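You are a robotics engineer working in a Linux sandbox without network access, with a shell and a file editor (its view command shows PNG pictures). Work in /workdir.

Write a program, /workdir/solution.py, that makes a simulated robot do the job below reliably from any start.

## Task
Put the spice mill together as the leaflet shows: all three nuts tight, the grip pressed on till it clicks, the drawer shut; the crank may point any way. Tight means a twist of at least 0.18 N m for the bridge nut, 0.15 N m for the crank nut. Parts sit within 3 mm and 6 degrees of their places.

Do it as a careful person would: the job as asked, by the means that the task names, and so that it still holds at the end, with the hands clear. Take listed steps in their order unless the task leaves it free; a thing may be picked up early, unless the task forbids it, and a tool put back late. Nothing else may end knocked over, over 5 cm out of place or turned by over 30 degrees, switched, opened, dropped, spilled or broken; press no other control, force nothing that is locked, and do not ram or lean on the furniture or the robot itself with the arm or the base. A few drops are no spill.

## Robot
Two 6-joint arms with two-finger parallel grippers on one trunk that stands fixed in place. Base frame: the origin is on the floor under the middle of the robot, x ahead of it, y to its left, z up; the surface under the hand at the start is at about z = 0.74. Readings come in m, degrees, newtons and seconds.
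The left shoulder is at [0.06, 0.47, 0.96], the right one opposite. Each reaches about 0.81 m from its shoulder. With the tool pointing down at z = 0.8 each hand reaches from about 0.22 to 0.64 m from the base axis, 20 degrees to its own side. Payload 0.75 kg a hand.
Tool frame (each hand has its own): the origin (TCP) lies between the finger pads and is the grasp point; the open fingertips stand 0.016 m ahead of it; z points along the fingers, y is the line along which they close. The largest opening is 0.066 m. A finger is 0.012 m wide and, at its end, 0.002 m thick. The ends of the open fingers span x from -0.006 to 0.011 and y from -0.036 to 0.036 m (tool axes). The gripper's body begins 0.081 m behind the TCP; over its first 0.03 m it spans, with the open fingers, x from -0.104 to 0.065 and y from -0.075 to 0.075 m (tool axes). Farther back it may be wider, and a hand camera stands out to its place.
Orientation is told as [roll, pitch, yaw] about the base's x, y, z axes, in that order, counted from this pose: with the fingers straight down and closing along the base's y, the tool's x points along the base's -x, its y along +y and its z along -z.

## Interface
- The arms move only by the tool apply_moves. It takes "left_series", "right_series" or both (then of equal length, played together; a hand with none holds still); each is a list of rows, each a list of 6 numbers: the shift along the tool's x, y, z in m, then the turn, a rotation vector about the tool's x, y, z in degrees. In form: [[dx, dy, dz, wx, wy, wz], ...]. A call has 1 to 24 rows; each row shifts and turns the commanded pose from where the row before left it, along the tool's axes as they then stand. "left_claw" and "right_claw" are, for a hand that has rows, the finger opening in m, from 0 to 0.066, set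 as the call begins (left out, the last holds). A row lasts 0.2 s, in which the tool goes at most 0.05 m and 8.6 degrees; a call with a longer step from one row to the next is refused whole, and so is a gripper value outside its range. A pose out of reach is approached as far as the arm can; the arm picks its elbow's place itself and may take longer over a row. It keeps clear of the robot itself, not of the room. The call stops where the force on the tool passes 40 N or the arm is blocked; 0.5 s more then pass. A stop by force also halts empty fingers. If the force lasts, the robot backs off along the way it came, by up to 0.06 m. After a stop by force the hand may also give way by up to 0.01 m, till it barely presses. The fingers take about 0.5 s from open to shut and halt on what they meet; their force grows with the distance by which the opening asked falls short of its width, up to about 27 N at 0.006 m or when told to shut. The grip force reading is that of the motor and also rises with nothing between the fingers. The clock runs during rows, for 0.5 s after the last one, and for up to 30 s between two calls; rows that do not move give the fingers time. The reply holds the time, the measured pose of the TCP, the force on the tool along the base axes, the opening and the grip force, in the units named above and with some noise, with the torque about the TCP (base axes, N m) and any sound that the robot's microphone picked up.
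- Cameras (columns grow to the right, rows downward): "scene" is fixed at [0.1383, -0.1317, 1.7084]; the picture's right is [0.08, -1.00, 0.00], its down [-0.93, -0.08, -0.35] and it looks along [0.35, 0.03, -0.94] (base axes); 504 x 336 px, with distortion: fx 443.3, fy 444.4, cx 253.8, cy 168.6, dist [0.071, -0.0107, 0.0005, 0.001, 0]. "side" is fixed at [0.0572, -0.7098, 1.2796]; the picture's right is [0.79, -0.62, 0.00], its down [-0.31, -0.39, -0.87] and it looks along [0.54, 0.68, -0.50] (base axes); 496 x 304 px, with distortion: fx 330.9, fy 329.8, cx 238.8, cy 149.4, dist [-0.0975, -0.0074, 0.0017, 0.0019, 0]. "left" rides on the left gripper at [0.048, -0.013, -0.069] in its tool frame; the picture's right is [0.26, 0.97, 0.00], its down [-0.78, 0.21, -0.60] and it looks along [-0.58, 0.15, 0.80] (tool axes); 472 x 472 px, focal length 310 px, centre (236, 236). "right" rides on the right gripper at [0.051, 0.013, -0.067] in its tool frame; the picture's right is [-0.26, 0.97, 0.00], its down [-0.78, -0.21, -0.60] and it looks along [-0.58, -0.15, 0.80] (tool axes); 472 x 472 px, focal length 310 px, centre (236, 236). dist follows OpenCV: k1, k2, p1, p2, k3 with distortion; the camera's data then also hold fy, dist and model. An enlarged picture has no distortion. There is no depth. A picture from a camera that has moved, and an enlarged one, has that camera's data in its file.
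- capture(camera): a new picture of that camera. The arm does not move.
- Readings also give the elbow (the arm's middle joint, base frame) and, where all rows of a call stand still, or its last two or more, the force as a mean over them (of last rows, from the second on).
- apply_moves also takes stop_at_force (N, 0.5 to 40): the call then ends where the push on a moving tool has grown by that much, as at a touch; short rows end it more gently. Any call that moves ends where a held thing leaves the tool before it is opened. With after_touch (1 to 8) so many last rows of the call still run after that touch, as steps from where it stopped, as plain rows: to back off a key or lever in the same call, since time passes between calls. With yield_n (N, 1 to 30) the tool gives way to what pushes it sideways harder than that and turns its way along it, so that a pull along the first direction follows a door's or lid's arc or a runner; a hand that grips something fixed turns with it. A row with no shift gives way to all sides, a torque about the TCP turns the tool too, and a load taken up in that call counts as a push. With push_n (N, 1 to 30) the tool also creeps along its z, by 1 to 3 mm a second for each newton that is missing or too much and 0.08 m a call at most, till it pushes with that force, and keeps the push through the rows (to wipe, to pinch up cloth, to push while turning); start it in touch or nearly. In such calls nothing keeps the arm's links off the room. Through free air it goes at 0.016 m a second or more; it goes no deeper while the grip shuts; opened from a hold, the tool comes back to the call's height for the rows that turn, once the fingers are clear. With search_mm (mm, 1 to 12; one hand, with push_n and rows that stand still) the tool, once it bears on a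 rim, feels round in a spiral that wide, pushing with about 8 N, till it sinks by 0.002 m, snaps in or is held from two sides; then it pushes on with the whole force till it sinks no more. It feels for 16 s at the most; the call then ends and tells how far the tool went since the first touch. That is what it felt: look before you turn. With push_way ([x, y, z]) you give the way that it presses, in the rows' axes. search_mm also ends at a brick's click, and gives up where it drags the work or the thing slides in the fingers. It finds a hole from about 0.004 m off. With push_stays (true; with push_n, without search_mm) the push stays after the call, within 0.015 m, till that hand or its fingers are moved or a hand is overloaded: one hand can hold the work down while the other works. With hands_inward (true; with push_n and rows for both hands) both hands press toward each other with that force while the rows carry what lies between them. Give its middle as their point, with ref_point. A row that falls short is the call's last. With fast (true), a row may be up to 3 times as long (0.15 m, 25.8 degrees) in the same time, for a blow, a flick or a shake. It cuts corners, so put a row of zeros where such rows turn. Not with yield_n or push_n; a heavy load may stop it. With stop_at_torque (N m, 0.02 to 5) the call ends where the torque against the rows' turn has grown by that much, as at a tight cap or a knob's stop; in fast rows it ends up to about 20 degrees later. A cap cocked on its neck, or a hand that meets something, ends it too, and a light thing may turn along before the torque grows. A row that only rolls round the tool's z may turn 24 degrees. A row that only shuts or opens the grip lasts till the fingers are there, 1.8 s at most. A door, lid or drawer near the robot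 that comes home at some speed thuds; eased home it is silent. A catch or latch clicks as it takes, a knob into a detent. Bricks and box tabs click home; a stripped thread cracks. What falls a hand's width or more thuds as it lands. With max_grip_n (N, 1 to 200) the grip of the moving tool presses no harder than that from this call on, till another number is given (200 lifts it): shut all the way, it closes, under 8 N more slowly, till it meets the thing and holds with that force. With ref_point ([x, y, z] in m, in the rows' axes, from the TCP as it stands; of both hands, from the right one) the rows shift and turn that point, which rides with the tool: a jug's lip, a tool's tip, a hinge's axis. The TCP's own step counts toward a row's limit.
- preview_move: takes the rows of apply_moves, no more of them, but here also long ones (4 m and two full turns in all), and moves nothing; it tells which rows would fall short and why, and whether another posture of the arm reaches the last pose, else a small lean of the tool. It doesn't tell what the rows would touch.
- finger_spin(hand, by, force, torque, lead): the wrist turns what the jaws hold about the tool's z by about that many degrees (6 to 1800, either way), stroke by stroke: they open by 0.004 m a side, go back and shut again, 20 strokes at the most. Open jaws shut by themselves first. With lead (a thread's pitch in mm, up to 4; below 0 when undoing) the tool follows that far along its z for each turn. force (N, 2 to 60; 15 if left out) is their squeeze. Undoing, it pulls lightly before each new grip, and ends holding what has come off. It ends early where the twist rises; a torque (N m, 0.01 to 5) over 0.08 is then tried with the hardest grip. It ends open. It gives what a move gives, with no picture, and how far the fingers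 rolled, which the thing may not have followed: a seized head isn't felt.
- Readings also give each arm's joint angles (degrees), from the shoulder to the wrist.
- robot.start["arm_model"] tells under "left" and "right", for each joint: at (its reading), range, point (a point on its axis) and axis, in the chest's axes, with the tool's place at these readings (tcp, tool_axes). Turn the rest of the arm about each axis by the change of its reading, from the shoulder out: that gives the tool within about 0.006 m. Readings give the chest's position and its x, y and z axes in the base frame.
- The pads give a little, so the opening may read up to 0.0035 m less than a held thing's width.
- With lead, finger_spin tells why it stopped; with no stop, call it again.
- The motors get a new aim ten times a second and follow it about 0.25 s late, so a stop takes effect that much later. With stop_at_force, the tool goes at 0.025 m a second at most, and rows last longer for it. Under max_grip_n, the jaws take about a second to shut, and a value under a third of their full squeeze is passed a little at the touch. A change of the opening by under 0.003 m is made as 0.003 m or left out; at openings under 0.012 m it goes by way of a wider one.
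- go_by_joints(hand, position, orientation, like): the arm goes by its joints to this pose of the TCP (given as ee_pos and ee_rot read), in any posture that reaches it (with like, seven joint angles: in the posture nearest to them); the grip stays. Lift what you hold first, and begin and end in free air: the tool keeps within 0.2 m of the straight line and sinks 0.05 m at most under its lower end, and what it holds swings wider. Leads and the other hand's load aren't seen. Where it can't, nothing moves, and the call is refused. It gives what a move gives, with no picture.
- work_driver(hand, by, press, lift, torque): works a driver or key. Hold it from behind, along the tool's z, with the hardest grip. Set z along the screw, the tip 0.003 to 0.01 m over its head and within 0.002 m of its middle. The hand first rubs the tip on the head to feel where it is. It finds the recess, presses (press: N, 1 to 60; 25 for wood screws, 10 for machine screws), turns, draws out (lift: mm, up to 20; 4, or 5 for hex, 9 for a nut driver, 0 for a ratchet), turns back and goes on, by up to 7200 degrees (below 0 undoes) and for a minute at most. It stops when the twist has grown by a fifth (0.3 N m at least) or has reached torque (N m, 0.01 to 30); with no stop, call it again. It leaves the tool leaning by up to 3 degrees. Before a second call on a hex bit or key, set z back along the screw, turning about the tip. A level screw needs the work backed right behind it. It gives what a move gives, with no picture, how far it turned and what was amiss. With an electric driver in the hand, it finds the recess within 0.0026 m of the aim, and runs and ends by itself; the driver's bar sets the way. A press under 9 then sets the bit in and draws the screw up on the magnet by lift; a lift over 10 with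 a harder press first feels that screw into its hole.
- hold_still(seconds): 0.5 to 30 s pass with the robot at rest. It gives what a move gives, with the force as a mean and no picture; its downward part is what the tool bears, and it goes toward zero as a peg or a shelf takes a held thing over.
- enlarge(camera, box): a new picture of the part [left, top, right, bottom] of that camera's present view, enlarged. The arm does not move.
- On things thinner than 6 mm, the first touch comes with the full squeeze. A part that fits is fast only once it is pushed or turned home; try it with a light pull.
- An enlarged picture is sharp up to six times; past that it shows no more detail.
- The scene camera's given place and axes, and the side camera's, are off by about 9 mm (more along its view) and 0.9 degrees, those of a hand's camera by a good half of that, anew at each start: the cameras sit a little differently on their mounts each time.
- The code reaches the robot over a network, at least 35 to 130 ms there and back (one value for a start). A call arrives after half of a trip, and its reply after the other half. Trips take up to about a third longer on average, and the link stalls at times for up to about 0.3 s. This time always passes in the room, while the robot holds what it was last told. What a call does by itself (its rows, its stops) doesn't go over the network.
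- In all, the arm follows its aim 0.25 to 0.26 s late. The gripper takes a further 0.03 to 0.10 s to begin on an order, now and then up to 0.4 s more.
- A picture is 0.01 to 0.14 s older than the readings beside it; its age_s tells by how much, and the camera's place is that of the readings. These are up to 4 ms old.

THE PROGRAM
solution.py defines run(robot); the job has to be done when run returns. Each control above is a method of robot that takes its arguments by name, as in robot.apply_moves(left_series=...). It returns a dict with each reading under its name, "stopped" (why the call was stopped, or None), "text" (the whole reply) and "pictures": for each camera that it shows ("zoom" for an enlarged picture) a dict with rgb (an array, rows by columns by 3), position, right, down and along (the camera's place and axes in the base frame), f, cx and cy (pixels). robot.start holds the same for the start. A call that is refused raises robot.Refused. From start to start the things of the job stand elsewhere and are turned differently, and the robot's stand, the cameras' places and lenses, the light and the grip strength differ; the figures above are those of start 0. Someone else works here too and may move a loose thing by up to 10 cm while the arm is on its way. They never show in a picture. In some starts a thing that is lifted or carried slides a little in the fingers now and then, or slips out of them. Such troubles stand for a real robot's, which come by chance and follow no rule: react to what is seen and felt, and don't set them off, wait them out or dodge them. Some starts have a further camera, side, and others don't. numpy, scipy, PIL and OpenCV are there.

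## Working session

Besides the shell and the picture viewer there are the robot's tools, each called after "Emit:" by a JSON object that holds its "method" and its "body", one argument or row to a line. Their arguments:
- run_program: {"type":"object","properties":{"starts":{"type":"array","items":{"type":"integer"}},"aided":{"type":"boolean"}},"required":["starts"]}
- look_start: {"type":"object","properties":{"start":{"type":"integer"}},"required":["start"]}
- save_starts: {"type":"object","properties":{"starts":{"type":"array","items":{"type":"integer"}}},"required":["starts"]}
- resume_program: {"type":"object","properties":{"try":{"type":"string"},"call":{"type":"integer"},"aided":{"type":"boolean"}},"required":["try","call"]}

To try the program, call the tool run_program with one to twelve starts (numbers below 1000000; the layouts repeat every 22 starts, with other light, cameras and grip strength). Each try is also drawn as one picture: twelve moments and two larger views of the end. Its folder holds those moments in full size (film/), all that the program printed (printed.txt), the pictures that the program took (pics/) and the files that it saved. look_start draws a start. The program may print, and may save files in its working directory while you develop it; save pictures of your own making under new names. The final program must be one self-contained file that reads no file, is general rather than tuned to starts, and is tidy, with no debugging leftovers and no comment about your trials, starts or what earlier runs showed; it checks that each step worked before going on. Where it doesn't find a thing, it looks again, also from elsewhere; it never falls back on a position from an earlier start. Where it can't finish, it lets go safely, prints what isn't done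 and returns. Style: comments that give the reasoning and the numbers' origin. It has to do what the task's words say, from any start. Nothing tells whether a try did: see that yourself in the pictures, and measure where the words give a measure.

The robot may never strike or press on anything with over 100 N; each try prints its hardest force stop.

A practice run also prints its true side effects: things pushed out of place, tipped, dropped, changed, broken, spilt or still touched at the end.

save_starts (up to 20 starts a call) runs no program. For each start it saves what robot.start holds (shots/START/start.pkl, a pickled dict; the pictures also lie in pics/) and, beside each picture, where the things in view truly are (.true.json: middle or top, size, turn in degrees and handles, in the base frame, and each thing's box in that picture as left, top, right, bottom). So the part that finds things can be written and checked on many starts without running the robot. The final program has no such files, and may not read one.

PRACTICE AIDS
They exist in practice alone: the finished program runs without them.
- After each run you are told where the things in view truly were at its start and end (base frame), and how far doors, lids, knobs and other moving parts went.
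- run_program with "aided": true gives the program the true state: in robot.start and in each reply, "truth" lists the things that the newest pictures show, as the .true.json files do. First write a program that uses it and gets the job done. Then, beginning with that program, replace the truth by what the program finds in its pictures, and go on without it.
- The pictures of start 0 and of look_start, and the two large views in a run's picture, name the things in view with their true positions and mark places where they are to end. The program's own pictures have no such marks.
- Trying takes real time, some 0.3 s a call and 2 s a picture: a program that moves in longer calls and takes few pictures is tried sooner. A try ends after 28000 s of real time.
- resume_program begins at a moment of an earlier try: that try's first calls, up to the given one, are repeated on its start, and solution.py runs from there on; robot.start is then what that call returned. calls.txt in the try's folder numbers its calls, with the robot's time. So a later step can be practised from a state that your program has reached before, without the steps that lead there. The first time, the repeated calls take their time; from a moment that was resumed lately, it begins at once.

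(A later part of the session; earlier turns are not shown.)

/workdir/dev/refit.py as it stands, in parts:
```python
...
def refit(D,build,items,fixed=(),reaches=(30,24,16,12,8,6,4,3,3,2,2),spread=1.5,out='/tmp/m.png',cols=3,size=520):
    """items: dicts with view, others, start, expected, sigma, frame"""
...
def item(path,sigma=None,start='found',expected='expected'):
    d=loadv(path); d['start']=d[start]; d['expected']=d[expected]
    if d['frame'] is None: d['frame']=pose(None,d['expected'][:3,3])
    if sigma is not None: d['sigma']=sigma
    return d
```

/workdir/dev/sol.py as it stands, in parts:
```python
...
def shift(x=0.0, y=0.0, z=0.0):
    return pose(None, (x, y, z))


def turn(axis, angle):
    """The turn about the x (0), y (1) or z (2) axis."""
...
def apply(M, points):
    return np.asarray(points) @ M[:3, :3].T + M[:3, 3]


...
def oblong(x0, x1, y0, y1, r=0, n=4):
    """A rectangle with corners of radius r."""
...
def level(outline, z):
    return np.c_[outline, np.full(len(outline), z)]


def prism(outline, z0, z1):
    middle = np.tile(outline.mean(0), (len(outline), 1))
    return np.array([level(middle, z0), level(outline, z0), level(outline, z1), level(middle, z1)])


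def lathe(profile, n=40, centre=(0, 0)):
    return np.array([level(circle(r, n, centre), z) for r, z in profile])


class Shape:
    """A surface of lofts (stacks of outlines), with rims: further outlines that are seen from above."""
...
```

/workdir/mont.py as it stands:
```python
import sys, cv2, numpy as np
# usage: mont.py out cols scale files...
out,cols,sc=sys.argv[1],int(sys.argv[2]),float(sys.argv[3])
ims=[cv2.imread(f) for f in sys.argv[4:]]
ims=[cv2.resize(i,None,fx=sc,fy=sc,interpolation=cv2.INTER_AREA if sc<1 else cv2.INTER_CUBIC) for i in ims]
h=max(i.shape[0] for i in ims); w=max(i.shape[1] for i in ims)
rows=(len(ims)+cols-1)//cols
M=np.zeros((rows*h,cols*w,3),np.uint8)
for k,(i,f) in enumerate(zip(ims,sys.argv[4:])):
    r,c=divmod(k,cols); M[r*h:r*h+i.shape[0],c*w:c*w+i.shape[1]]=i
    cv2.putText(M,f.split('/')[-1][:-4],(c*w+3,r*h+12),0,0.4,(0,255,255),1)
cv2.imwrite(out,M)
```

```bash
cd /workdir; grep -v "sink\|wiggle" runs/036_start9/printed.txt | cut -c1-170 | sed -n '1,140p'
```

```text
==== STEP 0 find the mill and its parts call 0 t 0
survey drawer 0.54 [-195.33   23.22    0.1     0.14   -0.   -169.5 ]
survey block 0.97 [-37.88 197.31  -0.51  -0.1   -0.04  76.98]
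survey hopper 0.86 [-58.07 320.86  -1.43  -0.11  -0.05  -0.19]
survey bridge 0.88 [-184.7  -273.66    0.47   -0.15   -0.06   39.81]
survey crank 0.91 [  -7.74 -284.11   -0.16   -0.01   -0.1   138.41]
survey ring 0.78 [-240.06  165.61   -0.12   -0.08    0.04    0.19]
survey nut 0.79 [-110.37 -175.18    0.06   -0.01   -0.01   -0.23]
survey nut 0.8 [-269.37 -151.36   -0.04    0.      0.      1.69]
survey cap 0.92 [ -29.1  -162.85    0.14   -0.      0.01   46.56]
survey grip 1.0 [-261.83  -53.66    7.67    9.7    74.76  -12.61]
eye 0.9385140538215637 [ 53.26 -16.03 -78.1 ]
   see 30 mill 0.80 n387 d [-7.31 16.1   2.31  2.45 -4.22 -1.51]
   see 33 mill 0.84 n356 d [ 0.87 -0.91  4.26 -0.91 -0.37 -0.76]
   see 36 mill 0.77 n308 d [-1.11  0.08 -1.59 -0.    0.04 -0.06]
   see 39 mill 0.78 n304 d [-0.1   0.48 -0.41  0.12  0.04 -0.  ]
   see 42 mill 0.73 n394 d [-0.41 -0.78  0.03  0.03  0.07 -0.  ]
   see 45 mill 0.76 n372 d [ 0.01 -0.37  0.28  0.2   0.03 -0.  ]
   see 48 mill 0.79 n466 d [ 0.16  0.04  0.27 -0.04 -0.1   0.05]
eye 0.9376658797264099 [ 38.86  14.93 -59.37]
   see 59 mill 0.69 n414 d [16.2  13.28 -3.2  -1.18 -1.69  2.52]
   see 62 mill 0.78 n375 d [-1.44  2.08  4.84  0.41  0.21  0.15]
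   see 65 mill 0.75 n363 d [ 0.71  1.17  1.53 -0.04  0.26 -0.01]
   see 68 mill 0.74 n328 d [-0.43  0.14 -0.36 -0.21 -0.01 -0.07]
   see 71 mill 0.77 n352 d [ 0.06 -1.07  0.47 -0.14  0.03 -0.1 ]
   see 74 mill 0.76 n380 d [-1.29 -0.51  0.03 -0.14  0.26 -0.1 ]
   see 77 mill 0.74 n390 d [-0.29 -0.8   0.05 -0.21 -0.07  0.17]
   see 80 mill 0.78 n426 d [ 0.26 -0.59  0.48 -0.12  0.03 -0.12]
CHECKPOINT 0 call 83 t 92.5 wall 141
==== STEP 1 put the drawer in call 83 t 92.5
PLAN drawer left 0.5 0.3 [-21.08   0.    26.46] 20 [-52.   0.   9.   0.   3.   0.]
   see 87 drawer 0.55 n547 d [ 1.51  0.87  3.76  0.43 -0.66 -0.44]
   see 89 drawer 0.55 n574 d [-0.07 -0.16 -1.    0.03 -0.16  0.02]
before [ 0.08  0.18  0.43  0.12 -0.05  0.06]
width 56.800000000000004 [-0.62 -0.13  0.23  0.12 -0.05 -0.04]
   see 98 drawer 0.62 n555 d [-0.33  0.59 -1.86  0.6  -0.92 -0.46]
   see 108 mill 0.83 n390 d [ 0.37 -0.22  0.76  0.09 -0.1   0.04]
   see 109 drawer 0.62 n561 d [-0.37 -0.11  0.22  0.03  0.01  0.03]
    push [-39.    -0.17   0.35   0.22  -0.02  -0.08] 0.0 [-1.8  2.9  0.4]
    push [-34.47  -0.86   0.63  -0.09  -0.11  -0.01] 0 [-2.5  2.8  0.4]
    push [-30.44  -0.29  -0.19  -0.22  -0.22  -0.14] 0 [-2.9  2.1  0.8]
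    push [-25.99  -0.58   0.33   0.1    0.14   0.1 ] 0 [-1.8  3.   0.2]
    push [-22.    -0.58   0.33  -0.04   0.14  -0.06] 0.0 [-1.8  2.6  1.2]
    push [-19.37  -1.25   0.    -0.15   0.05  -0.11] 1.4 [-2.2  3.2  2.5]
    push [-15.44  -0.12   0.06  -0.09  -0.05   0.01] 1.4 [-1.6  1.4  0.6]
    push [-11.92  -0.35  -0.2   -0.11  -0.25  -0.1 ] 1.9 [-1.6  2.1  1.3]
    push [-8.18  0.1  -0.08 -0.16 -0.13 -0.14] 2.2 [-3.6  2.3  1.8]
    push [-3.47 -0.26  0.32 -0.01  0.12  0.24] 1.5 [-3.   2.8  1.7]
    push [ 0.62 -0.01 -0.01  0.03  0.01 -0.05] 1.4 [-3.5  2.   2.4]
   see 133 mill 0.74 n493 d [-0.36  0.    0.24  0.18  0.08  0.11]
   see 133 drawer 0.56 n262 d [ 0.07  0.41  3.79 -0.78  0.63 -2.89]
  SEATED drawer 0.56 262 [ 0.06  0.42  3.79 -0.78  0.62 -2.89]
CHECKPOINT 1 call 134 t 159.3 wall 237
==== STEP 2 shut the drawer call 134 t 159.3
   see 138 mill 0.79 n379 d [-0.67  0.09  0.07  0.18 -0.16  0.16]
    push [-66.09  -0.25  -1.    -0.06  -0.06  -0.14] 0.0 [-0.4  1.3  1.2]
    push [-60.64   1.08  -1.65  -0.01  -0.14   0.23] 0.6 [-1.1  2.1  1.5]
    push [-55.7   -0.42  -1.43   0.06  -0.21  -0.03] 1.6 [-1.1  0.9  1.1]
    push [-49.28  -0.33  -1.39   0.08  -0.09  -0.07] 1.2 [-1.   1.8  1.8]
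    push [-43.67   0.55  -2.11   0.16   0.13  -0.13] 1.6 [-2.   1.7  0.3]
    push [-37.31  -1.43  -2.42  -0.29   0.28   0.09] 1.2 [-1.7  1.5  1.3]
    push [-32.29   0.83  -2.53  -0.2    0.08   0.25] 2.2 [-1.6  2.7  0.9]
    push [-25.27   0.41  -2.27   0.11  -0.18   0.21] 1.2 [-1.1  1.9  1.3]
    push [-19.84  -0.03  -2.57   0.35   0.13  -0.42] 1.8 [-1.7  1.9  1.2]
    push [-13.73  -1.14  -2.67  -0.04  -0.04  -0.21] 1.6 [-2.   2.3  0.7]
    push [-11.43  -1.72  -3.58  -0.06   0.07  -0.32] 5.3 [-3.3  2.9  0.3]
    push [-11.1   -3.91  -4.56   0.05   0.42  -0.39] 11.0 [-8.8  4.1  3. ]
    push [-10.73  -5.27  -6.33   0.36   0.75  -0.42] 16.6 [-16.1   9.7   6. ]
   see 159 mill 0.74 n434 d [-0.88  0.21  0.37  0.27 -0.39  0.2 ]
   see 159 drawer 0.39 n112 d [-0.48  0.52  0.91  0.15  0.57 -0.55]
  SHUT 10.733585063451635 0.39 [-0.47  0.53  0.91  0.15  0.56 -0.56]
CHECKPOINT 2 call 160 t 190.3 wall 270
==== STEP 3 stand the spindle in the body call 160 t 190.3
PLAN spindle left 0.0 0.0 [-3.08  0.   74.46] 20 [  0.    0.   59.5   0.    0.  -40. ]
   see 165 spindle 0.65 n179 d [-1.27  0.32  1.79  0.31  0.23 -0.  ]
   see 167 spindle 0.69 n204 d [-0.02  0.3   0.67 -0.   -0.08  0.  ]
before [-0.27  0.39  0.19 -0.08  0.13  0.01]
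width 8.9 [-0.98 -1.09 -0.21 -0.25  0.27 -0.58]
   see 179 spindle 0.68 n173 d [ 0.14 -1.93 -1.4  -0.28  0.78 -0.31]
   see 191 mill 0.90 n320 d [-0.3   0.77  0.25  0.03 -0.08 -0.  ]
   see 192 spindle 0.71 n178 d [-0.1   0.01 -0.08  0.02  0.09 -0.03]
  LEFT spindle 11 8.1 [ 0.69 -1.09  8.14 -0.45 -0.5   0.06]
   see 205 mill 0.91 n308 d [-0.17  0.84  0.33  0.05 -0.08 -0.02]
   see 206 spindle 0.70 n175 d [ 1.44 -1.44  0.75 -1.23 -1.18 -0.16]
  LEFT spindle 11 8.1 [ 1.06 -0.72  8.12 -0.07 -0.31 -0.28]
   see 231 mill 0.88 n314 d [-0.15  0.72  0.12  0.04 -0.09 -0.01]
   see 232 spindle 0.70 n176 d [ 2.32 -1.85  2.93 -2.01 -2.69  0.09]
  LEFT spindle 11 12.3 [ 0.39 -0.36 12.29  0.08 -0.14  0.11]
   see 255 mill 0.87 n318 d [-0.14  0.53 -0.09  0.   -0.13  0.01]
   see 256 spindle 0.39 n181 d [-5.    3.46 -3.23  0.56  1.61  0.1 ]
  LEFT spindle 11 9.8 [ 1.31 -0.7   9.8  -1.57 -1.31  0.31]
Trying to stand the spindle in the body: the spindle did not go into its place.
   see 280 spindle 0.43 n185 d [ 1.51 -2.53  2.18 -1.51 -1.14  0.24]
PLAN spindle left 0.0 0.0 [-3.08  0.   74.46] 20 [  0.    0.   59.5   0.    0.  -40. ]
   see 296 spindle 0.10 n183 d [-7.76 -3.12 -0.29  0.02  0.03  0.  ]
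Trying to stand the spindle in the body: the spindle is not where it was.
survey block 0.92 [-41.32 196.16  -0.65   0.02   0.    76.82]
PLAN spindle left 0.0 0.0 [-3.08  0.   74.46] 20 [  0.    0.   59.5   0.    0.  -40. ]
   see 309 spindle 0.10 n187 d [-10.75  -0.32  -0.19  -0.08   0.1    0.  ]
Trying to stand the spindle in the body: the spindle is not where it was.
survey block 0.91 [-41.21 196.21  -0.88   0.02   0.    76.72]
PLAN spindle left 0.0 0.0 [-3.08  0.   74.46] 20 [  0.    0.   59.5   0.    0.  -40. ]
   see 322 spindle 0.09 n188 d [-10.73   0.16  -0.16   0.05   0.11   0.  ]
Trying to stand the spindle in the body: the spindle is not where it was.
survey block 0.91 [-41.26 196.19  -0.74   0.03  -0.    76.79]
PLAN spindle left 0.0 0.0 [-3.08  0.   74.46] 20 [  0.    0.   59.5   0.    0.  -40. ]
   see 335 spindle 0.14 n188 d [-11.06   0.05  -0.23  -0.06   0.05   0.  ]
Trying to stand the spindle in the body: the spindle is not where it was.
GAVE UP stand the spindle in the body
END t 424.5 calls 336 wall 567
```

View /workdir/runs/036_start9/film.png

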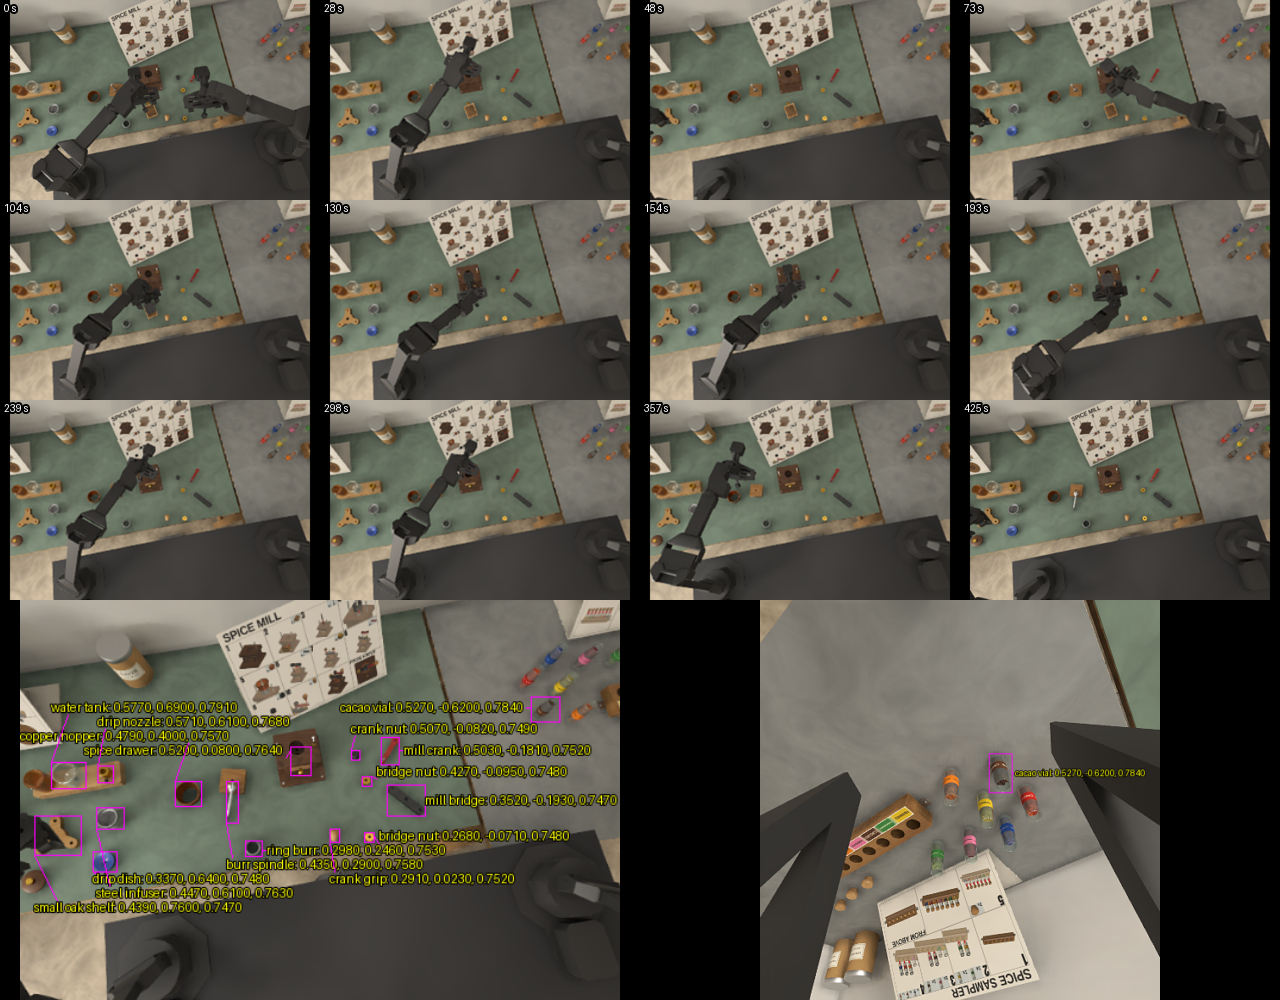

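```bash
cd /workdir; R=runs/036_start9; python mont.py /tmp/m.png 3 0.55 $R/d0167_spindle.jpg $R/d0179_spindle.jpg $R/d0191_mill.jpg $R/d0192_spindle.jpg $R/d0232_spindle.jpg $R/d0256_spindle.jpg; grep -h "spindle" runs/036_start[257]/printed.txt | cut -c1-150
```

```text
==== STEP 3 stand the spindle in the body call 221 t 258.9
PLAN spindle left 0.5 1.1 [-7.09  0.   71.54] 52 [  0.    0.   59.5   0.    0.  -40. ]
   see 227 spindle 0.55 n191 d [-0.04 -1.11  0.77  0.11 -0.29  0.  ]
   see 229 spindle 0.61 n210 d [ 0.24 -0.1  -0.16 -0.02 -0.18 -0.  ]
   see 241 spindle 0.61 n172 d [-0.14 -1.2   0.13 -0.01  0.25  0.05]
   see 251 spindle 0.57 n172 d [-0.81  0.48  0.17  0.5   0.79  0.  ]
  LEFT spindle 11 9.5 [-0.17 -1.15  9.45 -0.77 -1.04  0.1 ]
   see 273 spindle 0.65 n182 d [ 2.05 -2.2   2.07 -2.25 -2.16  0.01]
  LEFT spindle 11 11.1 [-0.81 -0.99 11.1  -0.96 -0.98 -0.04]
   see 298 spindle 0.65 n185 d [ 1.09 -0.92 -0.46 -0.7  -0.81  0.02]
  LEFT spindle 11 1.1 [-1.94  0.6   1.05  0.04  0.13 -0.36]
   see 314 spindle 0.62 n105 d [ 0.27 -0.37  0.7  -0.37 -0.34  0.  ]
  SEATED spindle 0.62 105 [ 0.27 -0.37  0.7  -0.37 -0.34  0.  ]
==== STEP 3 stand the spindle in the body call 278 t 349.9
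PLAN spindle left 0.0 0.0 [-4.5   0.   73.79] 30 [  0.    0.   59.5   0.    0.  -40. ]
   see 283 spindle 0.81 n196 d [-0.5  -0.26  2.75  0.32  0.28 -0.  ]
   see 285 spindle 0.74 n214 d [-0.02  0.29  0.37  0.04 -0.02 -0.  ]
   see 299 spindle 0.66 n196 d [ 1.32 -0.39 -0.12 -0.48 -0.85 -0.04]
   see 308 spindle 0.69 n194 d [ 0.11  0.06 -0.18  0.23  0.11 -0.12]
  LEFT spindle 11 -0.6 [-0.27 -0.01 -0.64 -0.21 -0.02 -0.12]
   see 320 spindle 0.78 n95 d [ 0.48 -0.05  0.7  -0.19 -0.33 -0.  ]
  SEATED spindle 0.78 95 [ 0.48 -0.05  0.7  -0.19 -0.33  0.  ]
==== STEP 3 stand the spindle in the body call 259 t 294.8
PLAN spindle left 0.3 0.0 [-4.5   0.   73.79] 30 [  0.    0.   59.5   0.    0.  -40. ]
   see 264 spindle 0.71 n196 d [-0.9   0.23  1.97 -0.    0.01  0.  ]
   see 266 spindle 0.69 n215 d [-0.08 -0.21  0.07 -0.09 -0.03  0.  ]
   see 280 spindle 0.54 n191 d [ 1.24 -0.25 -0.01 -0.35 -0.65  0.18]
   see 291 spindle 0.62 n187 d [-0.34 -0.08 -0.64 -0.02  0.85 -0.26]
  LEFT spindle 11 -0.8 [-0.74 -0.41 -0.77  0.05  0.06  0.09]
   see 300 spindle 0.79 n113 d [ 0.17 -0.68  1.05 -0.23 -0.3   0.  ]
  SEATED spindle 0.79 113 [ 0.17 -0.68  1.05 -0.23 -0.3   0.  ]
```

View /tmp/m.png

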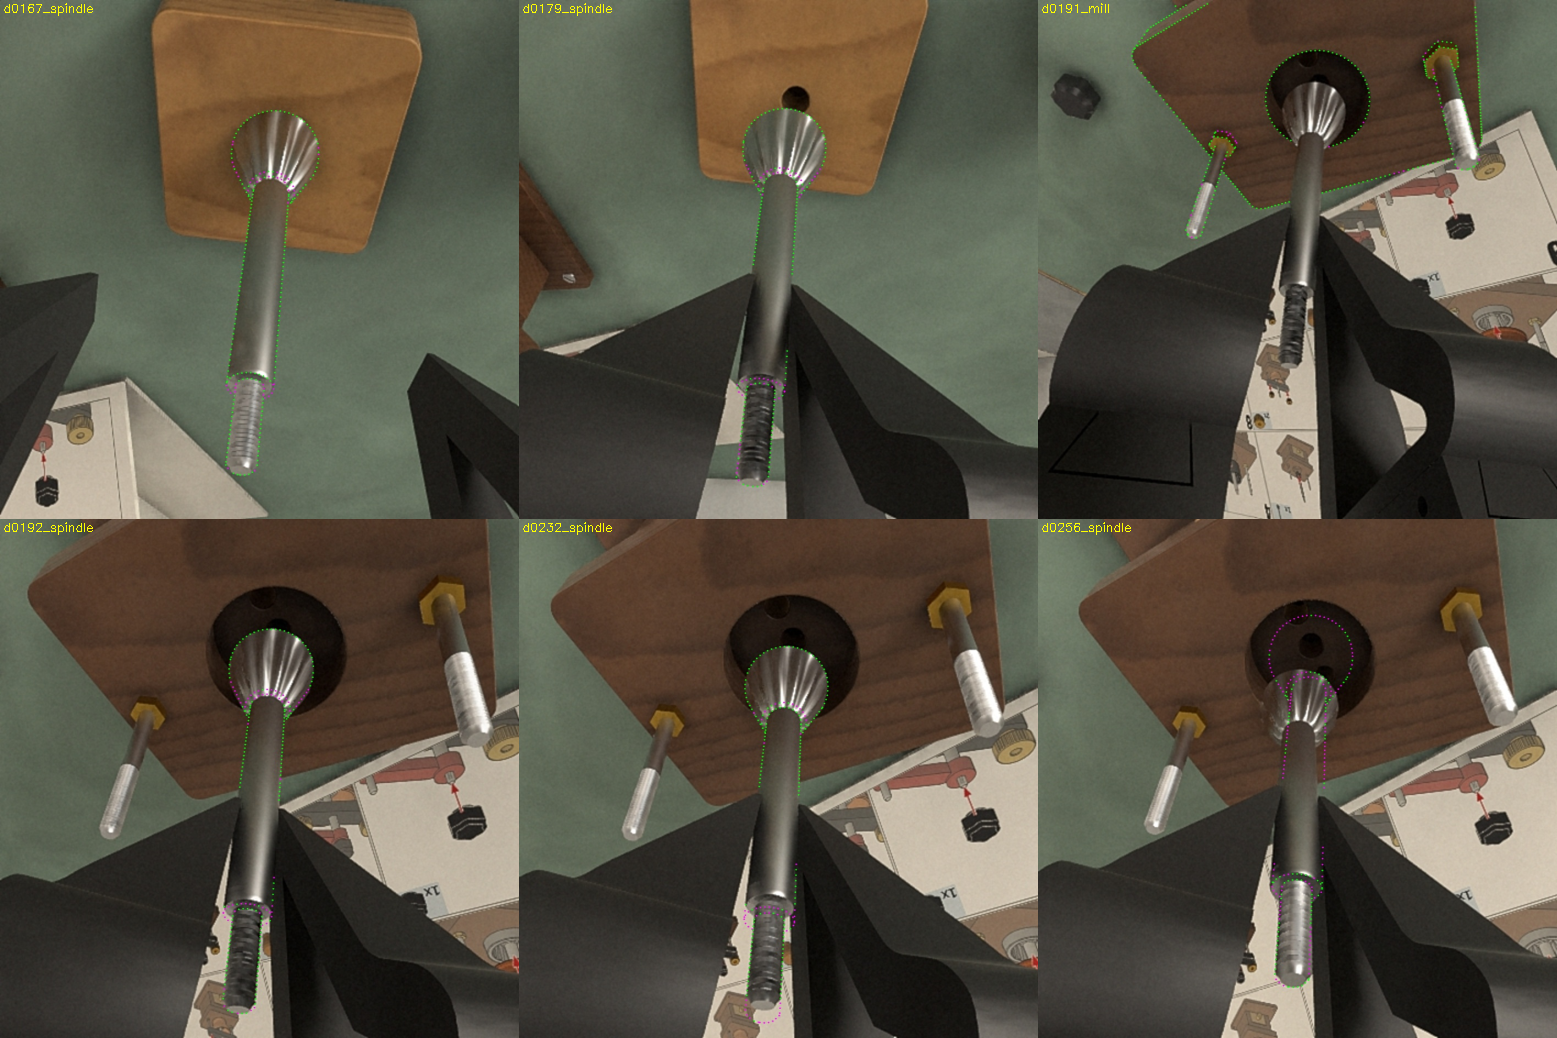

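```bash
cd /workdir; ls runs/036_start*/v*_drawer.pkl | tr '\n' ' '; R=runs/036_start9; python mont.py /tmp/m.png 3 0.55 $R/d0087_drawer.jpg $R/d0098_drawer.jpg $R/d0109_drawer.jpg $R/d0133_drawer.jpg $R/d0159_drawer.jpg $(ls runs/036_start5/d*_drawer.jpg | head -1)
```

```text
runs/036_start2/v0091_drawer.pkl runs/036_start2/v0093_drawer.pkl runs/036_start2/v0109_drawer.pkl runs/036_start2/v0112_drawer.pkl runs/036_start2/v0129_drawer.pkl runs/036_start2/v0131_drawer.pkl runs/036_start2/v0142_drawer.pkl runs/036_start2/v0152_drawer.pkl runs/036_start2/v0171_drawer.pkl runs/036_start2/v0194_drawer.pkl runs/036_start2/v0220_drawer.pkl runs/036_start5/v0091_drawer.pkl runs/036_start5/v0093_drawer.pkl runs/036_start5/v0108_drawer.pkl runs/036_start5/v0120_drawer.pkl runs/036_start5/v0137_drawer.pkl runs/036_start5/v0163_drawer.pkl runs/036_start5/v0189_drawer.pkl runs/036_start5/v0198_drawer.pkl runs/036_start5/v0200_drawer.pkl runs/036_start5/v0215_drawer.pkl runs/036_start5/v0226_drawer.pkl runs/036_start5/v0249_drawer.pkl runs/036_start5/v0277_drawer.pkl runs/036_start7/v0087_drawer.pkl runs/036_start7/v0089_drawer.pkl runs/036_start7/v0105_drawer.pkl runs/036_start7/v0114_drawer.pkl runs/036_start7/v0131_drawer.pkl runs/036_start7/v0151_drawer.pkl runs/036_start7/v0172_drawer.pkl runs/036_start7/v0186_drawer.pkl runs/036_start7/v0188_drawer.pkl runs/036_start7/v0199_drawer.pkl runs/036_start7/v0208_drawer.pkl runs/036_start7/v0231_drawer.pkl runs/036_start7/v0258_drawer.pkl runs/036_start9/v0087_drawer.pkl runs/036_start9/v0089_drawer.pkl runs/036_start9/v0098_drawer.pkl runs/036_start9/v0109_drawer.pkl runs/036_start9/v0133_drawer.pkl runs/036_start9/v0159_drawer.pkl 
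```

View /tmp/m.png

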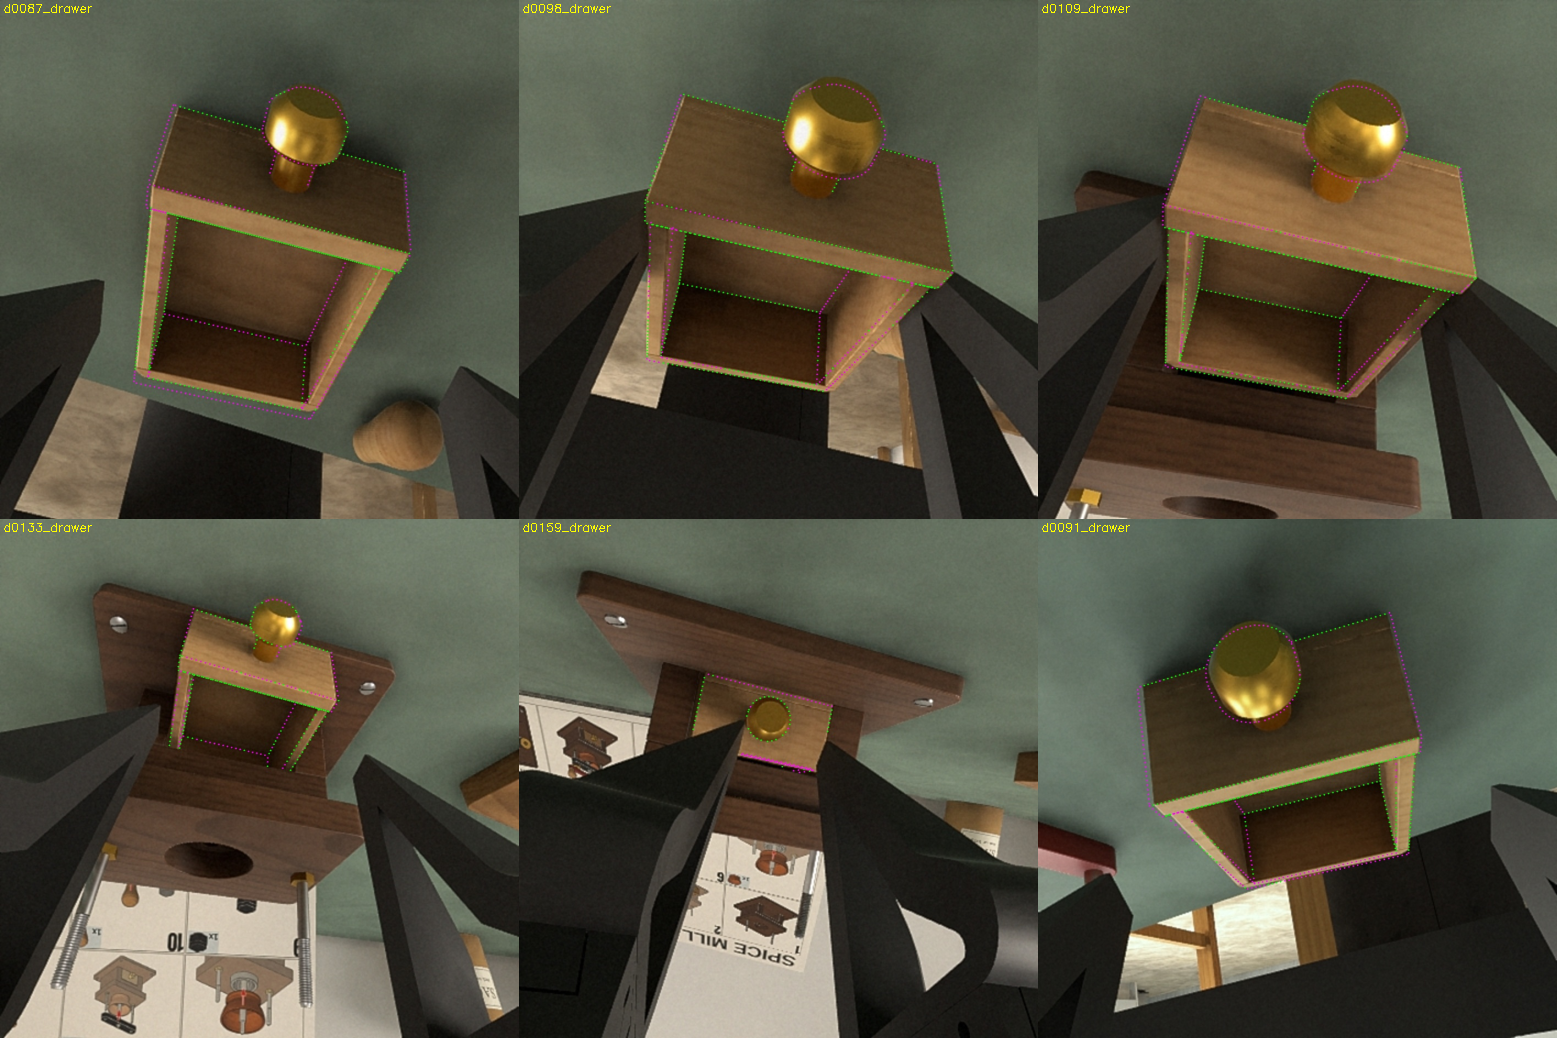

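```bash
cd /workdir; cat > dev/rf_drawer.py <<'E'
from refit import *
R='/workdir/runs/036_start%d/v%04d_drawer.pkl'
its=[item(R%a,(4,4,.7,.4,.4,2)) for a in ((9,87),(9,89),(5,91),(7,87),(2,91),(2,129))]
for it in its: it['expected']=shift(z=-it['found'][2,3])@it['found']
its+=[item(R%a,(3,1.5,3,2,5,2)) for a in ((9,98),(5,108),(7,105))]
D=dict(w=29,wf=29,H=32,h=30,back=35,wall=4,bw=4,front=-30,floor=4,kz=16,sr=4,s1=8,r1=7,k2=12,r2=9,k3=17.5,r3=6,k4=15,r4=8.3)
def b(d):
    outer,inner=oblong(d.front,d.back,-d.w,d.w),oblong(d.front,d.back-d.bw,-d.w+d.wall,d.w-d.wall)
    box=np.array([level(outer*0,0),level(outer,0),level(outer,d.h),level(inner,d.h),level(inner,d.floor),level(inner*0,d.floor)])
    knob=lathe([(d.sr,0),(d.sr,d.s1),(d.r1,d.s1+.3),(d.r2,d.k2),(d.r4,d.k4),(d.r3,d.k3),(0,d.k3)],24)
    return Shape([box,prism(oblong(-36,d.front,-d.wf,d.wf),0,d.H),apply(shift(-36,0,d.kz)@turn(1,-90),knob)])
refit(D,b,its,('wf',),cols=3,size=520)
E
cd dev; python rf_drawer.py; cd ..; sed -n '/STEP 1/,/STEP 2/p' runs/036_start5/printed.txt | cut -c1-130 | head -90
```

```text
{'w': 29.29, 'wf': 29.0, 'H': 31.42, 'h': 29.76, 'back': 35.34, 'wall': 3.87, 'bw': 3.52, 'front': -30.29, 'floor': 3.71, 'kz': 16.17, 'sr': 4.49, 's1': 8.05, 'r1': 6.51, 'k2': 10.79, 'r2': 8.56, 'k3': 19.24, 'r3': 5.97, 'k4': 15.91, 'r4': 8.57}
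0.85 [-2.07 -1.16  0.02 -0.04  0.05  0.1 ] [-195.9    22.94    0.01    1.1     0.49 -169.83]
0.84 [-1.77 -1.16 -0.06 -0.06  0.19  0.21] [-195.68   22.77   -0.06    1.12    0.5  -169.7 ]
0.67 [-2.67  1.43  0.42  0.1   0.08 -0.91] [-183.71  -72.69    0.42   -2.85    0.3   162.64]
0.77 [-0.54  2.05  0.23 -0.06 -0.07  0.19] [-188.71  179.52    0.24    0.19    0.82  -23.45]
0.61 [ 0.57 -1.79 -0.17 -0.15 -0.01  0.06] [-156.67  209.75   -0.17    0.58   -0.34   88.81]
0.63 [ 1.41  0.81  0.39  0.09 -0.06 -0.48] [-186.17  221.03    0.38   -0.86    2.04   60.58]
0.84 [-0.22  0.06  3.04 -0.27 -0.25 -0.28] [-197.38   24.3    28.35    0.86    0.75 -169.63]
0.79 [-2.14 -1.42  3.15  2.02 -1.41  1.44] [-183.86  -74.31   29.03   -1.1    -0.47  161.85]
0.74 [ 0.69  0.59 -2.22  0.13 -0.11  0.22] [-188.02  183.74   33.21    0.77    0.83  -23.17]
==== STEP 1 put the drawer in call 87 t 87.4
PLAN drawer right 1.6 1.3 [-23.54   0.    25.09] 38 [-52.   0.   9.   0.   3.   0.]
   see 91 drawer 0.55 n486 d [ 3.92  0.84  3.07 -0.39 -1.83  0.84]
   see 93 drawer 0.54 n464 d [-0.77 -2.7  -0.34 -0.11  0.13  0.7 ]
before [ 0.53  0.97  2.77  0.18 -0.14 -0.05]
width 57.1 [ 1.06  1.05  2.8   0.26 -0.15 -0.32]
   see 108 drawer 0.53 n479 d [-1.46  0.39  0.8   0.15  0.62 -0.08]
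    sink [-1.1  -0.89 34.22 -0.03 -0.05  0.16] 0 [-2.3 -4.5 -0.6]
    sink [-0.74 -1.63 24.03 -0.26  0.42 -0.08] 0 [-2.5 -4.2  0.5]
    sink [ 1.14  1.62 14.99  0.27  0.16  0.21] 1.0 [-0.6 -1.5  0.8]
    sink [ 1.02  0.14  4.03 -0.23  0.01 -0.1 ] 0.0 [-2.  -3.7  0.3]
    sink [ 1.76  2.13  3.74  0.54 -0.41 -0.02] 4.2 [1.  1.2 0.4]
    sink [-0.23 -0.66 -2.01  0.18 -0.16 -0.1 ] 2.7 [-0.3  1.4  0.9]
   see 119 mill 0.87 n279 d [ 0.66  1.17  0.6  -0.03  0.66 -0.11]
   see 120 drawer 0.46 n484 d [-0.39  0.39 -0.04  0.26  0.17  0.43]
    sink [ 0.17  2.61  4.85  0.28  0.05 -0.02] 1.2 [-2.5 -3.5  2.2]
    sink [ 2.44  1.94  4.74  0.5  -0.62 -0.15] 4.1 [-0.5  1.5  4.6]
    sink [ 2.64  1.86  4.59  0.73 -0.5  -0.28] 6.9 [2.4 5.2 7.8]
    push [-35.36   1.93   4.52   0.73  -0.5   -0.28] 0.0 [2.4 5.2 7.8]
    push [-35.27   1.74   4.47   0.65  -0.32  -0.03] 3.9 [-0.5  1.1  7.9]
    push [-34.93   0.16   4.88  -0.54   0.61   0.66] 7.6 [-2.  -1.8  5.1]
    push [-32.49   1.28   5.03  -0.9    0.45   1.11] 9.1 [-3.7 -5.2  6.2]
    push [-27.33  -0.54   2.89  -1.24   0.78   1.14] 8.0 [-3.7 -2.8  2.8]
    push [-26.85   0.19   1.4   -1.2    1.02   0.63] 11.5 [-5.5 -5.7  4.1]
    push [-26.21   2.14   1.24  -0.74   1.21   0.1 ] 14.9 [-9.2 -8.7  5.8]
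   see 136 mill 0.77 n318 d [0.56 0.84 0.58 0.06 0.7  0.01]
   see 137 drawer 0.51 n481 d [ 1.04 -1.3   0.7  -0.49 -2.42 -2.39]
    sink [ 0.76  0.94 10.84  0.48 -0.01  0.28] 4.8 [ 0.7  2.7 -2.1]
    sink [ 1.38  1.01 11.21  0.66 -0.18  0.08] 8.2 [ 1.5  2.8 -1.8]
    sink [ 1.46  0.74 11.52  0.57 -0.09  0.03] 11.5 [-0.8 -2.1 -2.1]
    sink [ 2.86  2.94 14.89  1.12 -0.41  0.06] 17.9 [-1.1 -3.8  0.5]
    sink [ 2.95  3.07 14.88  1.11 -0.4  -0.13] 20.8 [-1.6 -2.8  0.9]
    sink [ 3.39  3.41 12.18  1.2  -0.49 -0.09] 21.1 [-1.8 -2.4  0.3]
    sink [ 2.88  2.98  8.69  1.02 -0.42 -0.12] 20.7 [-2.1 -2.6 -0.3]
    sink [ 3.01  3.22  4.22  1.1  -0.42 -0.09] 19.2 [-1.4 -3.2  0.3]
    sink [ 3.23  3.51  2.64  1.18 -0.4  -0.14] 20.6 [-1.1 -1.8  1.1]
    sink [ 3.34  3.14  1.66  1.12 -0.71 -0.31] 22.6 [-2.5 -3.7  2.9]
    sink [ 3.8   4.28  1.33  1.33 -0.98 -0.22] 24.5 [-2.6 -4.1  4.9]
    sink [ 4.22  4.67  1.21  1.34 -1.08 -0.21] 26.2 [-4.1 -5.5  5.9]
    push [-33.78   4.67   1.17   1.34  -1.08  -0.21] 0.0 [-4.1 -5.5  5.9]
    push [-33.46   5.16   0.99   0.47  -0.33   0.72] 3.7 [-2.5 -3.9  4.6]
    push [-32.39   2.01   0.78  -0.23  -0.04   0.62] 6.6 [-2.7 -4.   3.5]
    push [-31.39   2.3    0.72   0.22   0.15  -0.05] 9.6 [-1.9 -0.1  6.2]
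    push [-30.08   2.2    0.44   0.23   0.15   0.05] 12.3 [-4.7 -4.2  7.4]
    push [-26.78   2.59   0.56  -0.09   0.28   0.39] 13.0 [-9.  -9.2 10.6]
    push [-26.59   3.17   0.36  -0.28   0.45   0.42] 16.8 [-11.4 -12.6  12. ]
   see 162 mill 0.84 n354 d [ 0.67  1.02  0.7  -0.01  0.29 -0.07]
   see 163 drawer 0.51 n492 d [ 1.87 -1.64  0.84 -0.05 -3.2   0.17]
    sink [-1.65  2.33  4.85  0.1  -0.13 -0.07] 3.0 [-2.4 -5.1  2.1]
    sink [ 2.8   1.7   3.4   0.39 -0.21 -0.13] 4.5 [0.9 0.8 0.6]
    sink [ 2.18 -0.78  0.32 -0.28 -0.93  0.35] 4.4 [1.4 3.6 7.9]
    push [-35.82  -0.74   0.01  -0.28  -0.93   0.35] 0.0 [1.4 3.6 7.9]
    push [-34.87   0.09   1.2   -0.     0.31   0.29] 3.0 [-3.1 -6.1  5.2]
    push [-33.03   1.12   0.98   0.02   0.22   0.31] 5.2 [-3.1 -3.5  5.5]
    push [-30.99   1.93   0.76   0.22   0.05   0.12] 7.2 [-3.2 -4.9  4.2]
    push [-26.74   2.26   0.75   0.25  -0.05   0.15] 6.9 [-4.3 -4.6  5.1]
    push [-26.35   2.27   0.62   0.01  -0.09   0.31] 10.5 [-5.5 -4.8  4.9]
    push [-26.29   2.59   0.45  -0.37   0.25   0.47] 14.5 [-8.7 -8.1  6.7]
Trying to put the drawer in: the drawer did not go into its opening.
   see 189 drawer 0.65 n516 d [-2.06 -0.99 -0.08 -0.5   1.32  1.95]
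    sink [-1.83 -1.45  0.86 -0.77  0.74  0.14] 0 [ 3.9  2.8 -2.3]
PLAN drawer right 1.5 1.3 [-23.54   0.    25.09] 38 [-52.   0.   9.   0.   3.   0.]
   see 198 drawer 0.61 n494 d [ 3.28 -0.79 -0.4  -0.19 -0.49 -0.21]
   see 200 drawer 0.59 n459 d [-1.66  0.21 -0.52  0.32  0.5   0.18]
before [-0.12 -0.18 -0.18 -0.47  0.23  0.05]
width 57.0 [-0.51 -0.06 -0.58 -0.36  0.31  0.2 ]
   see 215 drawer 0.58 n478 d [-1.75  0.78  1.08  0.73  0.74 -1.12]
    sink [-2.33 -2.32 35.53 -0.17  0.31 -0.15] 0 [-1.9 -3.7  0.6]
    sink [-0.26 -1.77 26.09 -0.3   0.26  0.19] 0.6 [-1.4 -1.6  1. ]
    sink [ 0.54 -1.17 14.92 -0.06  0.09 -0.02] 0 [-2.4 -3.   1. ]
    sink [ 0.77 -1.2   4.34 -0.16  0.07 -0.23] 0 [-1.9 -4.3  0.7]
    sink [ 1.61  1.09 -0.07  0.28 -0.28 -0.17] 0.4 [-0.6 -1.3  0.9]
   see 225 mill 0.84 n289 d [ 0.55  1.2   0.85  0.01  0.54 -0.05]
   see 226 drawer 0.50 n483 d [-0.32  0.42 -0.3   0.15  0.5   0.46]
    sink [-0.31  0.3   4.13 -0.19  0.31  0.11] 0 [-2.1 -4.9  0.4]
    sink [ 1.43  2.53  3.41  0.58 -0.09 -0.1 ] 2.3 [ 0.1  1.4 -0.7]
    sink [ 1.25 -0.16  0.96  0.02 -0.16 -0.12] 2.8 [0.1 2.2 0.4]
    push [-36.75  -0.13   0.82   0.02  -0.16  -0.12] 0.0 [0.1 2.2 0.4]
    push [-36.05  -0.25   0.63  -0.43  -0.15   0.54] 3.3 [-2.8 -3.1  4.1]
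    push [-31.79   1.06   0.92   0.21   0.03   0.23] 3.0 [-2.9 -4.6  3.5]
    push [-30.17   1.45   0.7    0.08  -0.09   0.43] 5.4 [-3.2 -5.1  3.5]
    push [-28.46   1.24   0.48   0.09  -0.19   0.33] 7.7 [-2.8 -3.1  4.2]
    push [-22.17   1.21   0.84   0.09   0.1    0.2 ] 5.4 [-2.4 -2.9  1.9]
    push [-20.44   1.39   0.5    0.12  -0.09   0.1 ] 7.7 [-4.2 -4.1  5.6]
    push [-13.93   0.33   0.38   0.    -0.22   0.02] 5.2 [-3.6 -3.6  4.6]
    push [-10.73   1.1    0.44   0.06   0.09  -0.16] 6.0 [-3.7 -4.6  4.2]
    push [-9.53  0.9   0.34 -0.01  0.08 -0.11] 8.8 [-4.5 -4.5  5.5]
    push [-5.52 -0.2   0.27  0.02  0.06  0.01] 8.8 [-3.  -1.8  4. ]
    push [-1.07 -0.3  -0.05 -0.01 -0.16  0.07] 8.3 [-3.5 -4.   3.8]
    push [ 2.26 -0.37  0.14  0.02 -0.26  0.09] 6.6 [-4.8 -4.8  5. ]
```

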